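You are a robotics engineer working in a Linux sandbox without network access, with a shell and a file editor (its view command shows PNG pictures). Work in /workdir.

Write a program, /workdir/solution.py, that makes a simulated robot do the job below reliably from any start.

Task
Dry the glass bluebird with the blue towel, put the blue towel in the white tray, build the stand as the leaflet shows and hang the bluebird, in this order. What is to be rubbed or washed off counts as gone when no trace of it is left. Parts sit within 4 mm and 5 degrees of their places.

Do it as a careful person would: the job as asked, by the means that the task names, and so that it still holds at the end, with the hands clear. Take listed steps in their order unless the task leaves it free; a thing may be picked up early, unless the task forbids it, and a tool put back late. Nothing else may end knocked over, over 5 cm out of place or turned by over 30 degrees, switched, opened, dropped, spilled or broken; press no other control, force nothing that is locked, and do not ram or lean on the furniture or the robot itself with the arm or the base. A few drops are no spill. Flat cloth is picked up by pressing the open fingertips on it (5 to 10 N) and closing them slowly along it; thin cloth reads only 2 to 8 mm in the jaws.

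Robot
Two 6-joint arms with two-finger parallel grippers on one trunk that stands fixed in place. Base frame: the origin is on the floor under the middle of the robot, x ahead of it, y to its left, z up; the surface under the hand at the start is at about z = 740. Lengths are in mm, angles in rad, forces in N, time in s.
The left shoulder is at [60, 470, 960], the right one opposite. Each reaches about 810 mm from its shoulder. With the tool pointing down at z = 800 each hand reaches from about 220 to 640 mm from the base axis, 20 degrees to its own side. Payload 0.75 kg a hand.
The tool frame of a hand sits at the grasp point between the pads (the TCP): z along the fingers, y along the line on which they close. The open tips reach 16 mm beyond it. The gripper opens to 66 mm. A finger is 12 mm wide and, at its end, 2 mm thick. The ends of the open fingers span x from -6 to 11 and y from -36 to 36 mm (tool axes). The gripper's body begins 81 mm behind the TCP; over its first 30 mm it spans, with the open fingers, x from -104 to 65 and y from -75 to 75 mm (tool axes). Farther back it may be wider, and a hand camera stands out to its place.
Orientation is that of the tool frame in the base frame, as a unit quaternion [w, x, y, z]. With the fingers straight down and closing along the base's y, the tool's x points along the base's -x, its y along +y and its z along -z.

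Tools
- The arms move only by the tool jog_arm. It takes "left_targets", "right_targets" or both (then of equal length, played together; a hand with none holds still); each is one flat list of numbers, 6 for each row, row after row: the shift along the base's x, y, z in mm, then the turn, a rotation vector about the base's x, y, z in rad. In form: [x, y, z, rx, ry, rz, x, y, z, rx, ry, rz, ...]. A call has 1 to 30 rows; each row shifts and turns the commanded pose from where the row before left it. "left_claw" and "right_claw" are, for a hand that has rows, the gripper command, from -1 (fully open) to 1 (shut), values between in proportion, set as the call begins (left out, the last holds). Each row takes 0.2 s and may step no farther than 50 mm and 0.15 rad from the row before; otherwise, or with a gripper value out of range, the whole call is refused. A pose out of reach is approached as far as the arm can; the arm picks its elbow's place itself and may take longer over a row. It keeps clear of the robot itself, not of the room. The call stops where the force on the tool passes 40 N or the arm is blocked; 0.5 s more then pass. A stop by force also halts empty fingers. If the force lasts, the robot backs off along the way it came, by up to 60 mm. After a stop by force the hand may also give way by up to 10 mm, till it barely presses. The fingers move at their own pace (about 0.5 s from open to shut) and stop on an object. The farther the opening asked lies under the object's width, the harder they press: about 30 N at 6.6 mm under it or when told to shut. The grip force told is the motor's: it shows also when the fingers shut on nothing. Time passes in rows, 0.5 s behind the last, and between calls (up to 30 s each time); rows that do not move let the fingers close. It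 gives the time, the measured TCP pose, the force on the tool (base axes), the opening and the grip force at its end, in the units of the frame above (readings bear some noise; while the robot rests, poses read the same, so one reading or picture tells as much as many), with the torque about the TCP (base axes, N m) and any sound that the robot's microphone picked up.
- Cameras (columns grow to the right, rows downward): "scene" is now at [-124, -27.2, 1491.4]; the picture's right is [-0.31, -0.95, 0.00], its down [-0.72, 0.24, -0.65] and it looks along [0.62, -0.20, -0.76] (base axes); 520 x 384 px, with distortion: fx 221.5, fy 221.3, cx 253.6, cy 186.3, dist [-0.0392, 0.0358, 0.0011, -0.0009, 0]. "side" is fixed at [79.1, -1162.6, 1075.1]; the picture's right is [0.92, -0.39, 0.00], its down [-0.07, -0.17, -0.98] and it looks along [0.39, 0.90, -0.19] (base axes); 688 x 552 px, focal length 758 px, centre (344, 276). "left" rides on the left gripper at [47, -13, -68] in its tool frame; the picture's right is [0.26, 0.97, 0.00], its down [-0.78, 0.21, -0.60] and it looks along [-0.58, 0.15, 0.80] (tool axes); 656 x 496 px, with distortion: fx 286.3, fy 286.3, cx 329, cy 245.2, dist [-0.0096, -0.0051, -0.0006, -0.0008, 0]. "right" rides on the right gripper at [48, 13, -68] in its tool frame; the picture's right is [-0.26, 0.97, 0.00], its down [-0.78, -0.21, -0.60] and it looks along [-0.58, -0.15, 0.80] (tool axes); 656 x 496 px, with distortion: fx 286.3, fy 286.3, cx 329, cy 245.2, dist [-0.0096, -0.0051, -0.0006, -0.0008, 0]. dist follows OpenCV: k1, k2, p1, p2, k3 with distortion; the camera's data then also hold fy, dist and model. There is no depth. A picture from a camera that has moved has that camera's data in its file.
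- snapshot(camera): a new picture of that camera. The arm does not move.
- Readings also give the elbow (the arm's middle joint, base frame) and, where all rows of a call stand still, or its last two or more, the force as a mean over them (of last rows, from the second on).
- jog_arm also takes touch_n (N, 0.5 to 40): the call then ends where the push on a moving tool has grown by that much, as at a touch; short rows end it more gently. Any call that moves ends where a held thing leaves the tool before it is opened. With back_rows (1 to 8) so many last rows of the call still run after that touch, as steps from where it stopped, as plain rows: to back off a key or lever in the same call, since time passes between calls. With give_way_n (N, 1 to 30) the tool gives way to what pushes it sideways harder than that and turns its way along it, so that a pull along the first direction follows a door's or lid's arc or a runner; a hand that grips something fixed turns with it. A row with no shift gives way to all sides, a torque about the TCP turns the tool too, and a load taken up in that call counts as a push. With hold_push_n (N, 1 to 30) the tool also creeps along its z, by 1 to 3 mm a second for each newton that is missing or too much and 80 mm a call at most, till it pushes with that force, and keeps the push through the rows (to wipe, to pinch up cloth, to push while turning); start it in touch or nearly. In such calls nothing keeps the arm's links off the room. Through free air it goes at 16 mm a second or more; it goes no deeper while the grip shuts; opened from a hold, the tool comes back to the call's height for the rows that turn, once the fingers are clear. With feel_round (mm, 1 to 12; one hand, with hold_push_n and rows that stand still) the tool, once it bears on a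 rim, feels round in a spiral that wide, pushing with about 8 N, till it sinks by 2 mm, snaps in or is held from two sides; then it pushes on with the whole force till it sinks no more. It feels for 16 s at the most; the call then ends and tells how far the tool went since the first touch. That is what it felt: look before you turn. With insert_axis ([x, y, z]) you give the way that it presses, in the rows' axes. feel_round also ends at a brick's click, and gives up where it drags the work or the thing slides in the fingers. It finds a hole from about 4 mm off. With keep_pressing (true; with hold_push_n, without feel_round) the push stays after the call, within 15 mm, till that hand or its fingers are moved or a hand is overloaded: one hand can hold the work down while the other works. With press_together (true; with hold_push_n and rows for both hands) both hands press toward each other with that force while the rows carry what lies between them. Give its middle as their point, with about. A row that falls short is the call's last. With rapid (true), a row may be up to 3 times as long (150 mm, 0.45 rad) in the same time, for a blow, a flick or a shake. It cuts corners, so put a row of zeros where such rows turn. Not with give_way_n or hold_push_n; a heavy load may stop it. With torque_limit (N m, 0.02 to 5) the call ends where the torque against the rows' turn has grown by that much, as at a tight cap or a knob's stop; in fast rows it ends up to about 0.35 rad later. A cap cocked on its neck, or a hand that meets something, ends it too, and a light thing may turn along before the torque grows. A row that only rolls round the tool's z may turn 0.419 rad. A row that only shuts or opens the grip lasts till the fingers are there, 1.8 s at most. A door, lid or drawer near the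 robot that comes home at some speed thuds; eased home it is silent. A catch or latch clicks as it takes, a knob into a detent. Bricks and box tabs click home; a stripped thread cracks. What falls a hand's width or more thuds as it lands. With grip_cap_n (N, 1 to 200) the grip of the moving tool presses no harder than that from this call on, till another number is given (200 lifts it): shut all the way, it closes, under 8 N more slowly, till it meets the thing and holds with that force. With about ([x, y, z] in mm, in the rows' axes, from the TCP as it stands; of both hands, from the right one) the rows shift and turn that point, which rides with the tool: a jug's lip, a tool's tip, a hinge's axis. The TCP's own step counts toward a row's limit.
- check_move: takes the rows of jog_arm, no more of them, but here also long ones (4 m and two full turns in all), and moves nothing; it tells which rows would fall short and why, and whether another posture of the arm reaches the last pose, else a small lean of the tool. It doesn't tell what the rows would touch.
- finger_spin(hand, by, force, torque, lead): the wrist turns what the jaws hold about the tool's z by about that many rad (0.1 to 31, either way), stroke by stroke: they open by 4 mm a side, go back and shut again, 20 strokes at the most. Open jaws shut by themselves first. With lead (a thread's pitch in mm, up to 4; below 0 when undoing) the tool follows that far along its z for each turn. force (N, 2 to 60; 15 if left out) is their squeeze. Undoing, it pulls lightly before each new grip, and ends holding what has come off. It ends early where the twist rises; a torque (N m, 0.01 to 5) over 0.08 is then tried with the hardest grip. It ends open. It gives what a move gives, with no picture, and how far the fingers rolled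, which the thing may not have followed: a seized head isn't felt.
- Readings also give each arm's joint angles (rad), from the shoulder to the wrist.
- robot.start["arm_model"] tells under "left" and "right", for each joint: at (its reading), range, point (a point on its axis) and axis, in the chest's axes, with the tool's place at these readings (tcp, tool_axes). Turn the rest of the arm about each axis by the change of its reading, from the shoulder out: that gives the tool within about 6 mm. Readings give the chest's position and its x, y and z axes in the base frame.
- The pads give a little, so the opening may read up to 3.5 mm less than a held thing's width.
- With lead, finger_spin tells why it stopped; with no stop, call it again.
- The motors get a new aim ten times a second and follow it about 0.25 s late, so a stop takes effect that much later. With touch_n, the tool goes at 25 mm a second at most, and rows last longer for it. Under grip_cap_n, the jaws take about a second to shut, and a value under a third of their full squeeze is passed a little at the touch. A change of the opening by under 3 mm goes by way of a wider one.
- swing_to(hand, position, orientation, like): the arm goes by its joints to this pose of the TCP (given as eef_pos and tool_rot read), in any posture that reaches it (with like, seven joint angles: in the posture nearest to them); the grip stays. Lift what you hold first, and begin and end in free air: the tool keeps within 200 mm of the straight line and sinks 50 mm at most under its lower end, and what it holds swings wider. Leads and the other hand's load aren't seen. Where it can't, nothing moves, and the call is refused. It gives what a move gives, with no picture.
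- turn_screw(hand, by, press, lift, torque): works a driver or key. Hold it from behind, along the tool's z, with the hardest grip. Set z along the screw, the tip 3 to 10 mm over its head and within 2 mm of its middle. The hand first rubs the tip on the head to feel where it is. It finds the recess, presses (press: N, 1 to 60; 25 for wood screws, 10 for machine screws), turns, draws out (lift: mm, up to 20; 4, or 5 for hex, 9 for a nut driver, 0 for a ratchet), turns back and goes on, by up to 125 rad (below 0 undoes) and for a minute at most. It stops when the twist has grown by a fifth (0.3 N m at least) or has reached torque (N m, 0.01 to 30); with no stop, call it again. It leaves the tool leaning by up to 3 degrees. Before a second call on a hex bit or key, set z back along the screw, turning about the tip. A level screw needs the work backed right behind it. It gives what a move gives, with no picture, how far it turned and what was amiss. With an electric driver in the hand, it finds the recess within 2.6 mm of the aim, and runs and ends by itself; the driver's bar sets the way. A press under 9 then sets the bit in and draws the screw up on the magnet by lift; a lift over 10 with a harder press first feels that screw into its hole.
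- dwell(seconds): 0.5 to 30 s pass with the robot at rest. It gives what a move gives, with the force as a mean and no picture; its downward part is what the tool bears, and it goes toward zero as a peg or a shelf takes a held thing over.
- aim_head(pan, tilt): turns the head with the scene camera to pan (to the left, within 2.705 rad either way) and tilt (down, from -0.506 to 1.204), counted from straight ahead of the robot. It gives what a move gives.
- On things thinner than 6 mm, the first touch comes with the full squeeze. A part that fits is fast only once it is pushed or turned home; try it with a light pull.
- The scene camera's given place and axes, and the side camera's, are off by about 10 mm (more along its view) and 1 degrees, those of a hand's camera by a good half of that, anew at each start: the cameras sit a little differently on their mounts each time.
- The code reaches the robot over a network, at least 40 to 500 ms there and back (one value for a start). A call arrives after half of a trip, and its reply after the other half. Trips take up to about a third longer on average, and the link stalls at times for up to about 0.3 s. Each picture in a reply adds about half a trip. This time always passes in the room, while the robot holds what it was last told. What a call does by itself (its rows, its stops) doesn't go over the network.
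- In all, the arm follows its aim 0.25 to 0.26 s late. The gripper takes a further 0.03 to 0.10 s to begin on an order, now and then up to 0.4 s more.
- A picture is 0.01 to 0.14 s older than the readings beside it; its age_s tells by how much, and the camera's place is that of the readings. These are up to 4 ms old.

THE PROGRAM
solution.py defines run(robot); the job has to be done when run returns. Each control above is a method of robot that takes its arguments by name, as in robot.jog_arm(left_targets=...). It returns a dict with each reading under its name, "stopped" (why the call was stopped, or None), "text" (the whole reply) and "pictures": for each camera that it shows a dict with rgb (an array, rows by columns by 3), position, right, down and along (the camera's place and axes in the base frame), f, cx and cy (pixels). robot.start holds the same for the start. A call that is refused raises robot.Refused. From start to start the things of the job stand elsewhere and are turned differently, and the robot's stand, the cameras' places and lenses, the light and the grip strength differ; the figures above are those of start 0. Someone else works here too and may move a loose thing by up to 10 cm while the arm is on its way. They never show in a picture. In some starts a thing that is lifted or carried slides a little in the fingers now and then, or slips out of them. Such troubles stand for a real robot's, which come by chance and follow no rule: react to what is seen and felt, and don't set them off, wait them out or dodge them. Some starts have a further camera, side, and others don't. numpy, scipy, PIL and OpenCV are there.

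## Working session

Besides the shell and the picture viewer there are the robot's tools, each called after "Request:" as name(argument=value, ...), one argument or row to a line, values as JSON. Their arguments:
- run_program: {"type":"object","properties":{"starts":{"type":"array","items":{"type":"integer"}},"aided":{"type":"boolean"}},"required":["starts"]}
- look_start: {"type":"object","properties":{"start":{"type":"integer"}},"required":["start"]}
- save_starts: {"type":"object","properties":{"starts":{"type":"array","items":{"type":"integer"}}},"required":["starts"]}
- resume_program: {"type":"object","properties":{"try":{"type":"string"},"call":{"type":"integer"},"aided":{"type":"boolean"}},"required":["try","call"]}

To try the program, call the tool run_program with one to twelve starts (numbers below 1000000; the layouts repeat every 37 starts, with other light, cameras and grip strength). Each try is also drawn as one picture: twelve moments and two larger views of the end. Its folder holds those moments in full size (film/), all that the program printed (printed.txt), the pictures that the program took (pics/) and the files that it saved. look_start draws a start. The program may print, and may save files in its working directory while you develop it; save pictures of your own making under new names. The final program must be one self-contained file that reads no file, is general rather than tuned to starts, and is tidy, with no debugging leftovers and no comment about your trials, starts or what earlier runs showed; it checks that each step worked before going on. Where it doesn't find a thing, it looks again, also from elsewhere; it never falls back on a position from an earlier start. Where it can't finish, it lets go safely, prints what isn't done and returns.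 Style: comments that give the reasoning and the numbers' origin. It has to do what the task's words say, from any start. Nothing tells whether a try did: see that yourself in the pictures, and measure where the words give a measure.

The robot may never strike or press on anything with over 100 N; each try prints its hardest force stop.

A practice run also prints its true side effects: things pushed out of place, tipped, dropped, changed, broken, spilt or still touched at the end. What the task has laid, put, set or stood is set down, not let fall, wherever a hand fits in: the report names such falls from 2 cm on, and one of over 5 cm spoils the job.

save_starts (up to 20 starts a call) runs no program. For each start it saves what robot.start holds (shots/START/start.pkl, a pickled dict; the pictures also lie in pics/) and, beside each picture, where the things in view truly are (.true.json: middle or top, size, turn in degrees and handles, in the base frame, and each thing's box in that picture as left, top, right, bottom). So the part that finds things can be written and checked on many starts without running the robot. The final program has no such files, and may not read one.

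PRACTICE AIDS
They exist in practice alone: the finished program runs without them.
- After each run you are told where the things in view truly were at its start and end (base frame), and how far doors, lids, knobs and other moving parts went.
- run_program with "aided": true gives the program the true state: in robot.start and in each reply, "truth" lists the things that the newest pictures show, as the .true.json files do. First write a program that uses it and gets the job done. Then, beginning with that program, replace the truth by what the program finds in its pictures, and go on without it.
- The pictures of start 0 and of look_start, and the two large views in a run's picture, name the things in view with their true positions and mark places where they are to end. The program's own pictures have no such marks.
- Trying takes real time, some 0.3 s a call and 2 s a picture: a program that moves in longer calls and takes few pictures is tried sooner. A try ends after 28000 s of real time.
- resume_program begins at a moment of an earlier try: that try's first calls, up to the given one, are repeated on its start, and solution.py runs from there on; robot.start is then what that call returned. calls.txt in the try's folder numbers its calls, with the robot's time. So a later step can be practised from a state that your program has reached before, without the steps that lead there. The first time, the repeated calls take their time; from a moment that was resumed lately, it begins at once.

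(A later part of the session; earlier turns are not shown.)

```bash
cd /workdir && cat src/h_hands.py
```

```text
# ----------------------------------------------------------------------------------------------
# Picking up, setting down and lining up
# ----------------------------------------------------------------------------------------------
BACK = pose((0, 0, -35))        # from a grasp to where the hand begins its straight way in
RISE = 45.0                     # lifts an upright clear of its 32 mm deep hole
RELAY = 4.0                     # the cost of setting a thing down to take it anew
PINCH = 12.0                    # from the towel's grasp to 8 mm under it: the arm gives about 1 mm for each newton


class Goals:
    """Poses that a thing may be brought to, each with a cost. It comes from lead away, and must be
    held within span of its origin."""

    def __init__(self, poses, costs=0.0, lead=RISE * EZ, span=np.inf):
        self.poses, self.costs, self.lead, self.span = np.reshape(poses, (-1, 4, 4)), np.zeros(len(poses)) + costs, lead, span


class Hands(Rig):
    def __init__(self, robot):
        super().__init__(robot)
        self.taken_from = {}
        self.failed = {name: np.zeros(len(kind_of(name).grasps.holds)) for name in ("towel", "base", *SEATS)}    # tries, for each hold

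    def go(self, arm, T, margin=18.0, speed=180.0):
        """Travels to T; the other arm makes room if it must."""
        q = inverse(arm.side, T)
        if arm.room(q) < min(30, arm.room(q, ("other arm",)) - 1):
            self.park(arm.other)
        if not arm.travel(T, margin, speed):
            self.park(arm.other)
            if not any(arm.travel(T, less, speed) for less in (margin, margin / 2)):
                raise Trouble("no free way for the %s arm" % arm.side)

    def strains(self, arm, name, places, grasps, slack=0.0, lead=RISE * EZ):
        """For each of the thing's places and each grasp, the strain there, backed off and lead away."""
        T = np.asarray(places)[:, None] @ grasps
        return arm.worst_strain([T, T @ BACK, shifted(T, lead)], kind_of(name).grasps.opening, (name,), slack)

    def grasp_poses(self, name):
        kind, place = kind_of(name), self.belief[name]
        return kind.grasps.over(place, max(TABLE, at(place, kind.corners)[:, 2].min()))

    def pick_costs(self, arm, name):
        """For each hold the least cost of taking the thing where it is, and the grasp that has it."""
        kind, place, (T, rise) = kind_of(name), self.belief[name], self.grasp_poses(name)
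        grasps, starts = kind.grasps, shifted(T, BACK[2, 3] * kind.grasps.ways @ place[:3, :3].T)
        cost = grasps.costs + 0.3 * rise + arm.worst_strain([T, starts, shifted(T, RISE * EZ)], grasps.openings, (name, "towel"))
        k = np.isfinite(cost) & (grasps.slants > 0)
        if k.any():         # the thing must not swing into another as it is squared up
            before, after = moved_balls(place, kind.balls), moved_balls(T[k] @ inv(grasps.holds[grasps.hold[k]]), kind.balls)
            boxes = self.obstacles((name, "table", "towel"))
            gaps = np.minimum(clearance(after, boxes), clearance((before + after) / 2, boxes))
            cost[k] += np.where(gaps > min(8, clearance(before, boxes) - 1), 0, np.inf)
        cost = cost.reshape(len(grasps.holds), -1)
        return cost.min(1) + 2 * self.failed[name], cost.argmin(1) + cost.shape[1] * np.arange(len(cost))

    def goal_costs(self, arm, name, goals, holds, slack=0.0):
        """For each goal and each hold."""
        cost = self.strains(arm, name, goals.poses, holds, slack, goals.lead) + goals.costs[:, None]
        return np.where(np.linalg.norm(holds[:, :3, 3], axis=1) < goals.span, cost, np.inf)

    def put_costs(self, arm, name, goals, which):
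        """For each hold in which, the least cost of bringing the thing to a goal."""
        holds = kind_of(name).grasps.holds
        cost = np.full(len(holds), np.inf)
        cost[which] = self.goal_costs(arm, name, goals, holds[which]).min(0, initial=np.inf)
        return cost

    def choose(self, name, goals, picks):
        """The cost, arm and grasp that best suit both the thing's present place and a goal. The
        dearer picks are only reckoned with if they might still win."""
        best, least = (np.inf, None, None), min(cost.min() for cost, _ in picks.values())
        for (low, high), arm in itertools.product(((0, least + 1), (least + 1, np.inf)), picks):
            cost, grasp = picks[arm]
            cost = cost + self.put_costs(arm, name, goals, (cost >= low) & (cost < min(high, best[0] - 0.5)))
            if cost.min() < best[0]:
                best = cost.min(), arm, grasp[cost.argmin()]
        return best

    def holder_of(self, name):
        return next((arm for arm in self.arms if arm.held == name), None)

    def free_places(self, name):
        """Places to lay the thing down, and the cost of each. Half of them are chosen to suit the way
        it is held, or can be taken. The draw is fixed, so that a planned place comes up again."""
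        kind, n, rng, holder = kind_of(name), 6000, np.random.default_rng(0), self.holder_of(name)
        home, soft = self.taken_from[name] if holder else self.belief[name], name == "towel"
        near = np.linspace(0, 1, n)[:, None] ** 1.5 * rng.normal(size=(n, 3)) * (200, 200, 1 if soft else 6)
        places = pose(np.c_[home[:2, 3] + near[:, :2], np.full(n, TABLE)], about(2, yaw_of(home) + near[:, 2])) @ kind.rests[rng.integers(len(kind.rests), size=n)]
        corners, luck = at(places, kind.corners)[..., :2], 12 * rng.random(n)
        gaps = np.full(n, -np.inf)
        inside = np.all((corners > self.low - 5) & (corners < np.minimum(self.high + 5, (680, 1e4))), (1, 2))
        if inside.any():
            gaps[inside] = clearance(moved_balls(places[inside], kind.balls), self.obstacles((name, "table")))
        order = np.argsort(luck - np.minimum(gaps, 30))[:1000]
        order, suits = order[gaps[order] > (-6 if soft else 8)], []
        for arm in [holder] if holder else self.arms:
            if holder:
                holds = inv(self.belief.value[name])[None]
            else:
                cost = self.pick_costs(arm, name)[0]
                holds = kind.grasps.holds[np.argsort(cost)[:min(10, np.isfinite(cost).sum())]]
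            suits.append(np.isfinite(self.strains(arm, name, places[order], holds, 1.5 if holder else 0.0)).any(1))
        half = {"towel": 30, "hook": 350}.get(name, 100)      # the hook has many ways to lie
        order = np.union1d(order[:half], order[np.any(suits, 0)][:half])
        return places[order], RELAY + 8 / (gaps[order] + 10)

    def relay(self, name, costs):
        """costs(arm, holds wanted) is what each hold costs at one end of the thing's way. Returns
        the free places with their costs from that end, and the holds' costs with up to two of these
        places in between."""
        grasps, (places, fees) = kind_of(name).grasps, self.free_places(name)
        steps = {arm: self.strains(arm, name, places, grasps.holds) for arm in self.arms}
        costs = {arm: costs(arm, np.isfinite(steps[arm]).any(0)) for arm in self.arms}
        for _ in range(2):
            value = fees + np.min([(steps[arm] + costs[arm]).min(1) for arm in self.arms], 0)
            costs = {arm: np.minimum(costs[arm], grasps.hold_costs + (steps[arm] + value[:, None]).min(0, initial=np.inf)) for arm in self.arms}
        return Goals(places[np.isfinite(value)], value[np.isfinite(value)]), costs

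    def stations(self, name, goals):
        """Free places, each with the cost of going on from there to the goals."""
        return self.relay(name, lambda arm, wanted: kind_of(name).grasps.hold_costs + self.put_costs(arm, name, goals, wanted))[0]

    def best_goal(self, arm, goals):
        """The goal that suits the way the thing is really held, or None."""
        cost = self.goal_costs(arm, arm.held, goals, inv(self.belief.value[arm.held])[None], 1.5)[:, 0]
        return goals.poses[cost.argmin()] if np.isfinite(cost).any() else None

    def free_hands(self, keep=None):
        for arm in self.arms:
            if arm.held and arm.held != keep:
                self.put_by(arm, Goals([self.taken_from[arm.held]]))

    def fetch(self, name, goals):
        """Gets the thing into a hand so that it can go to one of the goals, if need be by laying it
        down on the way. Returns the arm and that goal."""
        self.free_hands(name)
        for _ in range(8):
            arm = self.holder_of(name)
            if arm:
                goal = self.best_goal(arm, goals)
                if goal is not None:
                    return arm, goal
                self.put_by(arm, goals)
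            self.locate(name)
            picks = {arm: self.pick_costs(arm, name) for arm in self.arms}
            best = self.choose(name, goals, picks)
            if best[0] > 2 * RELAY:
                best = min(best, self.choose(name, self.stations(name, goals), picks), key=lambda option: option[0])
            if not np.isfinite(best[0]):
                break
            self.take(best[1], name, best[2])
        raise Trouble("no hand can get a fitting hold of the %s" % name)

    def take(self, arm, name, k):
        """Takes the thing with its grasp k. A hold that fails is less likely to be chosen again."""
        hold, self.taken_from[name] = kind_of(name).grasps.hold[k], self.belief[name]
        G = inv(self.belief[name]) @ self.grasp_poses(name)[0][k]
        self.failed[name][hold] += 1
        if name == "towel":
            self.pinch(arm, G)
        else:
            self.reach_for(arm, name, G, k)
            self.grip(arm, name, k)
        self.failed[name][hold] -= 1

    def reach_for(self, arm, name, G, k):
        """Brings the open hand to G in the thing's frame, looking at the thing at each stage."""
        belief, grasps, planned = self.belief, kind_of(name).grasps, self.belief[name]
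        start, close = (shifted(G, back * grasps.ways[k]) for back in (BACK[2, 3], -18))
        arm.jaws(grasps.openings[k])
        self.go(arm, planned @ start)
        arm.way_back = [arm.tool]
        for stage in (close, G):
            if not self.spot([arm.look()], name):
                raise Trouble("the %s is not where it was" % name)
            change = gap_between(planned @ G, belief[name] @ G)
            if norm(change[:3]) > 15 or norm(change[3:]) > 0.25:
                raise Trouble("the %s has been moved" % name)
            if stage is G and arm.miss(belief[name] @ close) > grasps.openings[k] / 10:
                arm.settle(belief[name] @ close, 1.2)
            arm.line(belief[name] @ stage, speed=30)
        fit = self.edge_fit([arm.look()], name)
        if not self.trusted(fit) and fit.count > 30 and fit.share < 0.3:
            raise Trouble("the %s has shifted under the fingers" % name)
        if arm.miss(belief[name] @ G) > 0.8:
            arm.settle(belief[name] @ G)

    def grip(self, arm, name, k):
        """Shuts the jaws, and lifts the thing unless it is the base."""
        belief, grasps, place, tool = self.belief, kind_of(name).grasps, self.belief[name], arm.tool
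        width, slant, seated = grasps.widths[grasps.hold[k]], grasps.slants[k], belief.parent[name]
        off = gap_between(np.eye(4), inv(tool) @ place @ grasps.poses[k]) * (1, 0, 1, 0, 1, 0)     # the pads square it up
        self.touching = True
        if slant:       # under so low a cap the jaws close slowly, and the thing swings round gently
            arm.jaws(0, grip_cap_n=6)
        arm.jaws(0, grip_cap_n=200)
        if not -4.0 < arm.opening - width < 3.0 + 15 * slant:
            raise Trouble("the jaws read %.1f mm on the %s" % (arm.opening, name))
        held = nudged(np.eye(4), off) @ inv(grasps.holds[grasps.hold[k]])
        belief.put(name, held, spread_about(vec(1.5, 0.2, 1.5, 0, 0.04, 0) + (0.012 + 0.5 * slant) * vec(8, 0, 8, 1, 0.3, 1), held[:3, 3]), arm.side)
        arm.held, arm.least_gap = name, max(width - 8, 1.0)
        if name != "base":
            self.lift(arm, RISE)
            if not self.check_hold(arm) and not seated:
                self.touching = True
                arm.line(tool, speed=25)
                self.let_go(arm, place, loose(5, 0.1))
                raise Trouble("the %s did not sit in the jaws as it should" % name)

    def lift(self, arm, height):
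        arm.way_back = [shifted(arm.tool, height * EZ)]
        arm.line(shifted(arm.tool, 10 * EZ), speed=20)
        arm.line(*arm.way_back)
        self.touching = False

    def pinch(self, arm, G):
        """The open fingertips press on the cloth and close along it in steps."""
        belief = self.belief
        arm.jaws(66)
        self.go(arm, shifted(belief["towel"] @ G, 60 * EZ))
        sights, points = self.sights([arm.look()], "towel"), at(belief["towel"], np.vstack([ring(6 * EZ, r, 16) for r in (25, 50)]))
        blue, seen = sights[0].read(points, sights[0].view.colours["blue"])
        if np.sum(seen & (blue < 0.2)) > 0.3 * seen.sum():
            raise Trouble("the towel is not where it was")
        arm.way_back, self.touching = [arm.tool], True
        arm.line(shifted(belief["towel"] @ G, -PINCH * EZ))
        for opening in (50, 35, 20, 8, 0):
            arm.jaws(opening)
        if arm.opening < 0.8:
            raise Trouble("the fingers shut on no cloth")
        belief.put("towel", inv(G), loose(5, 0.1), arm.side)
        arm.held, arm.least_gap = "towel", 0.6
        self.lift(arm, 70)

    def check_hold(self, arm):
        """Sees anew how the thing sits between the pads, for it may have slid or turned there."""
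        name, belief, view, best = arm.held, self.belief, arm.look(), None
        before, held = belief.state(), belief.value[name]
        near, far, askew = (spread_about(vec(slide, across, slide, tip, swing, tip), held[:3, 3])
                            for slide, across, swing, tip in ((2.5, 0.1, 0.04, 0.005), (9, 0.1, 0.15, 0.005), (4, 2, 0.1, 0.12)))
        rolled = [(held @ KINDS["bar"].twins[1], far, 8, 0.05)] if name == "bar" else []
        for T, spread, tries, handicap in [(held, near, 3, 0.0), (held, far, 16, 0.12), (held, askew, 16, 0.2), *rolled]:
            belief.restore(before)
            belief.value[name] = T
            belief.loosen(name, spread)
            fit = self.edge_fit([view], name, tries)
            merit = fit.score - handicap * fit.count        # the likelier guess wins a near tie
            if best is None or (merit > best[0] and fit.share > 0.55):
                best = merit, fit, belief.state()
        belief.restore(best[2])
        return self.trusted(best[1], 0.45)

    def tool_for(self, arm, place):
        """The tool pose that puts the held thing at place."""
        return place @ inv(self.belief.value[arm.held])

    def let_go(self, arm, T, spread, parent=None):
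        """Opens the jaws and backs off; the thing is then taken to be at T in the parent's frame."""
        name, arm.held = arm.held, None
        self.belief.put(name, T, spread, parent)
        arm.way_back = [shifted(arm.tool, 60 * EZ) if name == "towel" else arm.tool @ BACK]
        arm.jaws(min(arm.opening + kind_of(name).grasps.play - 2, 66))
        arm.line(*arm.way_back)
        self.touching, arm.way_on = False, []

    def set_down(self, arm, place):
        name = arm.held
        self.go(arm, self.tool_for(arm, shifted(place, (70 if name == "towel" else RISE) * EZ)), 35 if name == "towel" else 18)
        if name != "towel":
            self.check_hold(arm)
        arm.way_back = [arm.tool]
        arm.line(self.tool_for(arm, shifted(place, 5 * EZ)))
        self.touching = True
        arm.line(self.tool_for(arm, shifted(place, -1.5 * EZ)), speed=15)
        self.let_go(arm, place, loose(3, 0.12) if name == "hook" else lying(4, 0.08))
        self.note(name)

    def put_by(self, arm, goals):
        """Lays the held thing on the table, where it can best be taken on to the goals."""
        place = self.best_goal(arm, self.stations(arm.held, goals))
        if place is None:
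            place = self.best_goal(arm, Goals(*self.free_places(arm.held)))
        if place is None:
            raise Trouble("there is no free place for the %s" % arm.held)
        self.set_down(arm, place)

    def watch(self, watcher, name, point, target, distance):
        """Takes the watcher to where it learns most about how a point of one thing lies to the target."""
        known = np.linalg.inv(self.belief.between(name, point, target) + 0.01 * np.eye(3))

        def worth(lines):       # from 17 to 45 degrees up: flatter hides the holes, steeper the part's end
            e, blur = unit(lines), 0.1 + 0.0012 * np.linalg.norm(lines, axis=1)
            left = np.linalg.inv(known + (np.eye(3) - e[:, :, None] * e[:, None, :]) / blur[:, None, None] ** 2)
            slope = np.maximum(0.3 - e[:, 2], e[:, 2] - 0.7).clip(0)
            return -0.8 * np.log(left[:, 0, 0] + left[:, 1, 1] + 0.3 * left[:, 2, 2]) - 8 * slope

        spots = at(self.belief[name], point) + np.vstack([np.zeros(3), 18 * np.eye(3), -18 * np.eye(3)])
        return self.view(watcher, spots, distance, worth, (target, name))

    def recover(self):
        """Takes the hands out of touch the way they came."""
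        for arm in self.arms:
            way, arm.way_back, arm.way_on = arm.way_back, [], []
            try:
                if arm.held == "base":
                    self.let_go(arm, flat(*self.belief["base"][:2, 3], yaw_of(self.belief["base"])), lying(8, 0.12))
                elif way:
                    if not arm.held and arm.value("grasp_force") > 3:
                        arm.jaws(min(arm.opening + 14, 66))
                    arm.line(*way, speed=30)
                    self.touching = False
                    arm.settle(way[-1], 3.0)
            except Trouble as trouble:
                print("Backing off:", trouble)
        self.touching = False
```

```bash
cd /workdir && cat src/g_rig.py
```

```text
# ----------------------------------------------------------------------------------------------
# The robot as a whole: what stands in its way, and looking
# ----------------------------------------------------------------------------------------------
HOME = {"left": pose((300, 400, 1050), tool_axes(0, 0)), "right": pose((300, -560, 1050), tool_axes(0, 0))}
ROOM = {"table": Box((150, -1500, 600), (1200, 900, TABLE)), "platform": Box((-400, -700, 600), (185, 700, 835))}
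# Until the table has been surveyed, anything as tall as an upright may stand on it, and a leaflet at its back.
UNSEEN = {"unseen": Box((200, -1500, 600), (1200, 900, TABLE + 215)), "unseen back": Box((590, -1500, 600), (1200, 900, TABLE + 275))}
# Overlapping patches that cover each arm's part of the table, from the middle outward.
ZONES = {"right": [(530, -20), (460, -250), (640, -330), (520, -470)], "left": [(530, 0), (440, 190), (640, 20)]}
# What a thing may lie on or against; these must not mask it in a search.
PARTNERS = {"bird": ("block",), "holder": RODS, "upright": ("holder", "bar"), "bar": ("hook",), "hook": ("bar", "holder"),
            "towel": ("base", "bird", "block", "bar", "holder", "hook")}


def patch(centre, half_x, half_y):
    return grid((-half_x, 0, half_x), (-half_y, 0, half_y), 0) + centre


def fresh_lines(views, centre, novelty=1.0, rise=1.0, front=np.zeros(3)):
    """Rates lines of sight: they should have that rise (1: from straight above), go toward front
    and differ from those of the views."""
    used = [unit(view.camera[:3, 3] - centre) for view in views]

    def worth(lines):
        apart = np.min([np.linalg.norm(unit(lines) - u, axis=1) for u in used] + [np.full(len(lines), 0.7)], 0)
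        return novelty * apart - (2 if rise == 1 else 4) * np.abs(unit(lines)[:, 2] - rise) + 3 * unit(lines) @ front
    return worth


class Rig:
    def __init__(self, robot):
        self.robot, self.last = robot, robot.start
        self.rng, self.belief, self.touching = np.random.default_rng(1), Belief(), False
        self.room, self.lost, self.kept = dict(ROOM), set(), 0
        self.low, self.high = np.full(2, 1e4), np.full(2, -1e4)     # the bounds of the job's things and the bare table beside them
        self.arms = self.left, self.right = Arm(self, "left"), Arm(self, "right")

    def call(self, name, **arguments):
        self.last = getattr(self.robot, name)(**arguments)
        for arm in self.arms:
            q = inverse(arm.side, arm.reading())
            if np.isfinite(q).all():
                self.belief.move_arm(arm.side, q)
        return self.last

    def lose(self, name):
        """The thing is not where it was. Its old place only tells where to begin to look."""
        if self.belief.parent[name]:
            self.belief.attach(name, None)
        self.lost.add(name)

    def check_grips(self):
        for arm in self.arms:
            if arm.held and arm.opening < arm.least_gap:
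                name, arm.held = arm.held, None
                self.lose(name)
                raise Trouble("the %s slipped out of the %s hand" % (name, arm.side))

    def things(self):
        return [name for name in self.belief.value if name.split()[-1] in KINDS and kind_of(name).solids and name not in self.lost]

    def obstacles(self, ignore=()):
        boxes = [box for name, box in self.room.items() if name not in ignore]
        if "unseen" not in self.room:       # other people's things lie to the right of the job's, and a leaflet stands behind them
            boxes += [Box((150, -1500, 600), (1200, self.low[1] - 25, TABLE + 22)), Box((590, -1500, 600), (1200, self.low[1] - 110, TABLE + 275))]
        for name in self.things():
            if name not in ignore and name not in (self.left.held, self.right.held):
                boxes += [box.moved(self.belief[name]) for box in kind_of(name).solids]
        return boxes

    @contextlib.contextmanager
    def reserving(self, placed):
        """Counts things as if they stood at these places too; placed holds (name, pose)."""
        before = self.room
        self.room = {**before, **{(len(before), k, j): box.moved(T) for k, (name, T) in enumerate(placed) for j, box in enumerate(kind_of(name).solids)}}
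        try:
            yield
        finally:
            self.room = before

    @contextlib.contextmanager
    def without(self, *names):
        """Counts things as if they had been taken away."""
        before, self.lost = self.lost, self.lost | set(names)
        try:
            yield
        finally:
            self.lost = before

    def park(self, arm):
        if arm.miss(HOME[arm.side]) > 30 and not any(arm.travel(HOME[arm.side], margin) for margin in (25, 12, 5)):
            raise Trouble("the %s arm has no free way back" % arm.side)

    def viewpoints(self, arm, points, distance, worth, through, margin):
        """Tool poses, best first, from which the hand's camera has the points in free sight, from
        not much farther than distance. worth rates the lines from the points to the camera;
        through names the things that the points belong to."""
        n, mount, lens = 6000, self.belief.value[arm.side + " camera"], arm.lens
        lens.hidden = finger_mask(lens, mount, arm.opening)
        # Draw the tool's axes about the outward direction, and the spot in the picture.
        out = points.mean(0) - SHOULDER[arm.side]
        R = tool_axes(np.arctan2(out[1], out[0]) + self.rng.normal(size=n) * 0.9, self.rng.uniform(-0.3, 1.9, n), self.rng.uniform(-2.9, 2.9, n))
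        spot = self.rng.uniform((-0.55, -0.6, 1), (0.55, 0.4, 1), (n, 3))
        far = distance * np.exp(self.rng.uniform(0, 0.8, n))
        sight = (R @ (unit(spot) @ mount[:3, :3].T)[..., None])[..., 0] * far[:, None]
        T = pose(points.mean(0) - sight - R @ mount[:3, 3], R)
        q = inverse(arm.side, T)
        keep = (joint_room(q) > 0.06) & (sight[:, 2] < 0.25 * far)
        T, q, sight, far = T[keep], q[keep], sight[keep], far[keep]
        cameras = T @ mount
        eyes = cameras[:, None, :3, 3]
        pixels = lens.pixel((points - eyes) @ cameras[:, :3, :3], np.eye(4))
        seen = np.all([lens.sees(pixels + d) for d in ((25, 0), (-25, 0), (0, 25), (0, -25))], 0)
        seen &= ~balls_block(arm.other.balls(arm.other.posture, load=False), points, eyes)
        for name in set(self.things()) - set(through):
            for box in kind_of(name).solids:
                seen &= box.moved(self.belief[name]).entry(points, eyes - points) > 1
        score = 4 * seen.mean(1) - np.log(far / distance) - 0.12 * np.linalg.norm(q - arm.posture, axis=1) + worth(-sight)
        best = [k for k in np.argsort(-score)[:600] if seen[k].any()]
        for k in range(0, len(best), 50):
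            yield from T[best[k:k + 50]][arm.room(q[best[k:k + 50]]) > margin]

    def view(self, arm, points, distance, worth, through, margin=22.0):
        for T in itertools.islice(self.viewpoints(arm, points, distance, worth, through, margin), 0, 60, 12):
            if arm.travel(T, margin):
                return arm.look()
        return None

    def keep(self, view):
        """Gives a view its own camera pose in the belief, so that it serves after the arm has moved
        on. The last ten are kept."""
        name, self.kept = "view %d" % (self.kept % 10), self.kept + 1
        self.belief.put(name, np.eye(4), np.zeros(6), view.name)
        self.belief.attach(name, None)
        view.name, view.number = name, self.kept
        return view

    def overview(self, points, distance, earlier=(), novelty=1.0, rise=1.0, front=np.zeros(3)):
        """A kept view of the points by the nearer free arm, in a list that is empty if there is none."""
        centre = points.mean(0)
        for arm in sorted((a for a in self.arms if not a.held), key=lambda a: norm(centre + 200 * front - SHOULDER[a.side])):
            if not arm.other.held and norm(arm.other.tool[:2, 3] - centre[:2]) < 380:
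                self.park(arm.other)
            arm.jaws(66)
            view = self.view(arm, points, distance, fresh_lines(earlier, centre, novelty, rise, front), set(self.things()) - {"leaflet"}, 25)
            if view is not None:
                return [self.keep(view)]
        return []

    def edge_fit(self, views, name, tries=2, found=None):
        return self.belief.fit(views, [name], [other for other in self.things() if other != name], tries, self.rng, found)

    def trusted(self, fit, share=0.5):
        """Corrects the belief by a fit if enough of the edges were where they should be."""
        good = bool(fit.count >= 12 and fit.share > share and fit.surprise < 40)
        if good:
            self.belief.accept(fit)
        return good

    def match(self, view, name, tries=2):
        return self.trusted(self.edge_fit([view], name, tries))

    def sights(self, views, name):
        masks = set(self.things()) - {name, *PARTNERS.get(name.split()[-1], ())}
        for view in views:
            view.camera = self.belief[view.name]
        return [Sight(view, [box.moved(self.belief[other]) for other in masks for box in kind_of(other).covers]) for view in views]

    def note(self, name):
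        self.lost.discard(name)
        if name != "leaflet":
            corners = at(self.belief[name], kind_of(name).corners)[:, :2]
            self.low, self.high = np.minimum(self.low, corners.min(0)), np.maximum(self.high, corners.max(0))

    def adopt(self, views, name, guesses, share):
        """Starts the thing anew at whichever guess its edges bear out best, if any. A guess is a
        pose, its spread and a handicap."""
        before, best = self.belief.state(), None
        for T, spread, handicap in guesses:
            self.belief.put(name, T, spread)
            fit = self.edge_fit(views, name, 8 if handicap else 4, None if handicap else T)
            if best is None or fit.score - handicap * fit.count > best[0]:
                best = fit.score - handicap * fit.count, fit, self.belief.state()
        self.belief.restore(best[2])
        if not self.trusted(best[1], share):
            self.belief.restore(before)
            return False
        self.note(name)
        return True

    def spot(self, views, name):
        """Finds a thing in the views, also where someone has moved it; tells whether it did."""
        known, kind = name in self.things(), kind_of(name)
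        stay = self.edge_fit(views, name, 4) if known else None
        if name == "hook" or (known and self.belief.parent[name]):      # a search in one view cannot tell their poses
            return known and self.trusted(stay, 0.55)
        if name in self.lost and name in SEATS:
            return len(views) > 1 and self.spot_fallen(views, name)
        sights, looks = self.sights(views, name), LOOKS[name.split()[-1]]
        rests = kind.rests if name != "bird" else np.concatenate([[pose(BLOCK_TOP * EZ)] * 2, kind.rests])
        found, value = search(sights, looks, rests, self.rng)
        if value > 0.72 and not (known and likeness(sights, looks, self.belief[name][None])[0] > value - 0.06):
            share = max(0.6, stay.share + 0.1 if known else 0)
            if known and self.trusted(self.edge_fit(views, name, 2, found), share):       # it was the arm that was off
                return True
            if self.adopt(views, name, [(found @ twin, lying(40, 0.2), 0) for twin in kind.twins], share):
                return True
        if known and name in SEATS and name != "bird" and stay.share < 0.9:
            # Only its holes tell which way up the bar is, and only its thin end how an upright lies.
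            spread = np.maximum(self.belief.doubt(name), lying(10, 0.1))
            if self.adopt(views, name, [(self.belief[name] @ twin, spread, 0) for twin in kind.twins], max(0.6, stay.share + 0.06)):
                return True
        return known and self.trusted(stay, 0.55)

    def spot_fallen(self, views, name):
        """A thing that fell may lie on another or lean on it, which takes two views to tell. That has
        to explain the edges clearly better than lying flat on the table does."""
        kind, sights, guesses = kind_of(name), self.sights(views, name), []
        raised = np.concatenate([shifted(kind.rests, height * EZ) for height in (10, SLAB_TOP, 32, BLOCK_TOP)])
        for rests, spread, handicap in ((kind.rests, lying(40, 0.2), 0), (raised, loose(8, 0.15), 0.1)):
            found, value = search(sights, LOOKS[name.split()[-1]], rests, self.rng)
            guesses += [(found @ twin, spread, handicap) for twin in kind.twins if value > 0.5]
        return bool(guesses) and self.adopt(views, name, guesses, 0.62)

    def spot_towel(self, views):
        found = find_towel(self.sights(views, "towel"))
        if found is None:
            return False
        self.belief.put("towel", shifted(found, (self.support(found[:3, 3], "towel") - TABLE) * EZ), lying(5, 0.1))
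        self.note("towel")
        return True

    def support(self, point, name):
        """The height of what the open fingertips would meet about that point."""
        above = ring(point, 30, 8) * (1, 1, 0) + (TABLE + 70) * EZ
        return TABLE + 70 - min(box.entry(above, 0 * above - EZ).min() for box in self.obstacles((name, *RODS)))

    def spot_hook(self, views):
        """Brass lumps in the views are looked at from near by, till one proves to be the hook."""
        sights, tried = self.sights(views, "hook"), [np.zeros(3)]
        for _ in range(3):
            cube, value = find_cube(sights, self.rng, lambda p: on_table(p) & (np.linalg.norm(p[..., None, :] - tried, axis=-1).min(-1) > 40))
            if value < 0.6:
                break
            tried.append(cube)
            close = []
            for distance in (150, 120, 120):
                close += self.overview(patch(cube, 25, 25), distance, close, 3.0)
                near = self.sights(close, "hook")
                better, value = find_cube(near, self.rng, lambda p: np.linalg.norm(p - tried[-1], axis=-1) < 45)
                if value < 0.6:
                    break
                cube = better
                if len(close) > 1:
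                    T, misfit = find_hook(near, cube, self.rng)
                    if misfit < 2.2 and self.adopt(close, "hook", [(T, loose(10, 0.15), 0)], 0.62):
                        return True
        return False

    def find(self, views, name):
        if name == "towel":
            return self.spot_towel(views)
        return self.spot(views, name) or (name == "hook" and self.spot_hook(views))

    def match_all(self, view, name):
        """Matches what the thing stands on or hangs from, from the bottom up, then the thing itself."""
        parent = self.belief.parent[name]
        if parent in KINDS:
            self.match_all(view, parent)
        return self.match(view, name)

    def seated(self, name):
        """Whether a thing that sits in another is seen there, in up to three views from the side."""
        points, views = at(self.belief[name], kind_of(name).corners[::3]), []
        for _ in range(3):
            views += self.overview(points, 200, views, 2.0, 0.35, -self.belief["base"][:3, 1] * (name == "bird"))
            if views and self.match_all(views[-1], name):
                return True
        return False

    def locate(self, name):
        """Looks for a thing at its last place, then in a seat that it may have dropped into, then
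        about that place, then all over the table."""
        places = [(patch(vec(x, y, TABLE), 130, 180), 380) for zones in ZONES.values() for x, y in zones]
        if name in self.belief.value:
            last = self.belief[name]
            if self.belief.parent[name]:
                if self.seated(name):
                    return
                self.locate("base")         # someone may have moved the whole stand
                if self.seated(name):
                    return
                self.lose(name)
            else:
                for T, spread, parent in (seats[name] for seats in (STORED, SEATS) if name in seats and name in self.lost):
                    if norm(at(self.belief[parent], T[:3, 3]) - last[:3, 3]) < 70:
                        self.belief.put(name, T, spread, parent)
                        self.lost.discard(name)
                        if self.seated(name):
                            return
                        self.lose(name)
            corners = at(last, kind_of(name).corners)
            centre, half = corners.mean(0), np.ptp(corners, axis=0) / 2
            below = vec(*centre[:2], TABLE)
            places.sort(key=lambda place: norm(place[0].mean(0) - below))
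            places = [(patch(below, 150, 150), 330)] * 2 + places
            if name not in self.lost:
                places.insert(0, (patch(centre, half[0] + 10, half[1] + 10), 110 + 0.9 * norm(half)))
        views = []
        for k, (points, distance) in enumerate(places):
            views += self.overview(points, distance, views[-2:])
            views = [view for view in views[-4:] if view.number > self.kept - 10]
            if views and self.find(views, name):
                return
            if k and name in self.things():
                self.lose(name)
        raise Trouble("the %s was not found" % name)

    def calibrate(self, arm):
        """The fingers in their own camera's picture tell where that camera really sits."""
        names, before, good = ["%s finger%+d" % (arm.side, s) for s in (-1, 1)], self.belief.state(), True
        for opening in (45, 66):
            arm.jaws(opening)
            view = arm.look()
            view.hidden[:] = False
            for s, name in zip((-1, 1), names):
                self.belief.put(name, pose((0, s * arm.opening / 2, 0)), loose(0.05, 0.0005), arm.side)
            good = good and self.trusted(self.belief.fit([view], names, (), 16, self.rng), 0.75)
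        if not good:        # a dark background hides the dark fingers; a later view will serve
            self.belief.restore(before)
        return good

    def survey(self):
        """Both hands look over the table from above. The base is easy to tell in a single view, so
        it calibrates the arms; the other things are then sought in all the views together."""
        self.room.update(UNSEEN)
        belief, calibrated, views = self.belief, set(), []
        wanted = ("base", "leaflet", "holder", "bird", "tray", "bar", "towel")
        for _ in range(3):
            earlier, views = views, []
            for arm in (self.left, self.right):
                self.park(arm.other)
                for x, y in ZONES[arm.side]:
                    points = patch(vec(x, y, TABLE), 130, 180)
                    view = self.view(arm, points, 380, fresh_lines(earlier + views, points.mean(0)), wanted, 25)
                    if view is not None:
                        if arm not in calibrated and self.calibrate(arm):
                            calibrated.add(arm)
                            view = arm.look()
                        self.spot([view], "base")
                        views.append(self.keep(view))
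            for name in wanted:
                if name not in belief.value and self.find(views, name):
                    if name == "bird":
                        belief.put("block", flat(*belief[name][:2, 3], yaw_of(belief[name])), lying(2, 0.02))
                    for rod in RODS if name == "holder" else ():
                        belief.put(rod, *STORED[rod])
            if len(calibrated) == 2 and all(name in belief.value for name in wanted):
                break
        else:
            raise Trouble("not found: " + (", ".join(name for name in wanted if name not in belief.value) or "the fingers in their cameras"))
        self.room = dict(ROOM)
        edge = bare_up_to(self.sights(views, "table"), self.low[0], self.low[1] - 25)
        if not self.spot_hook(views):
            self.locate("hook")
        self.low[1] = min(self.low[1], edge + 45)
```

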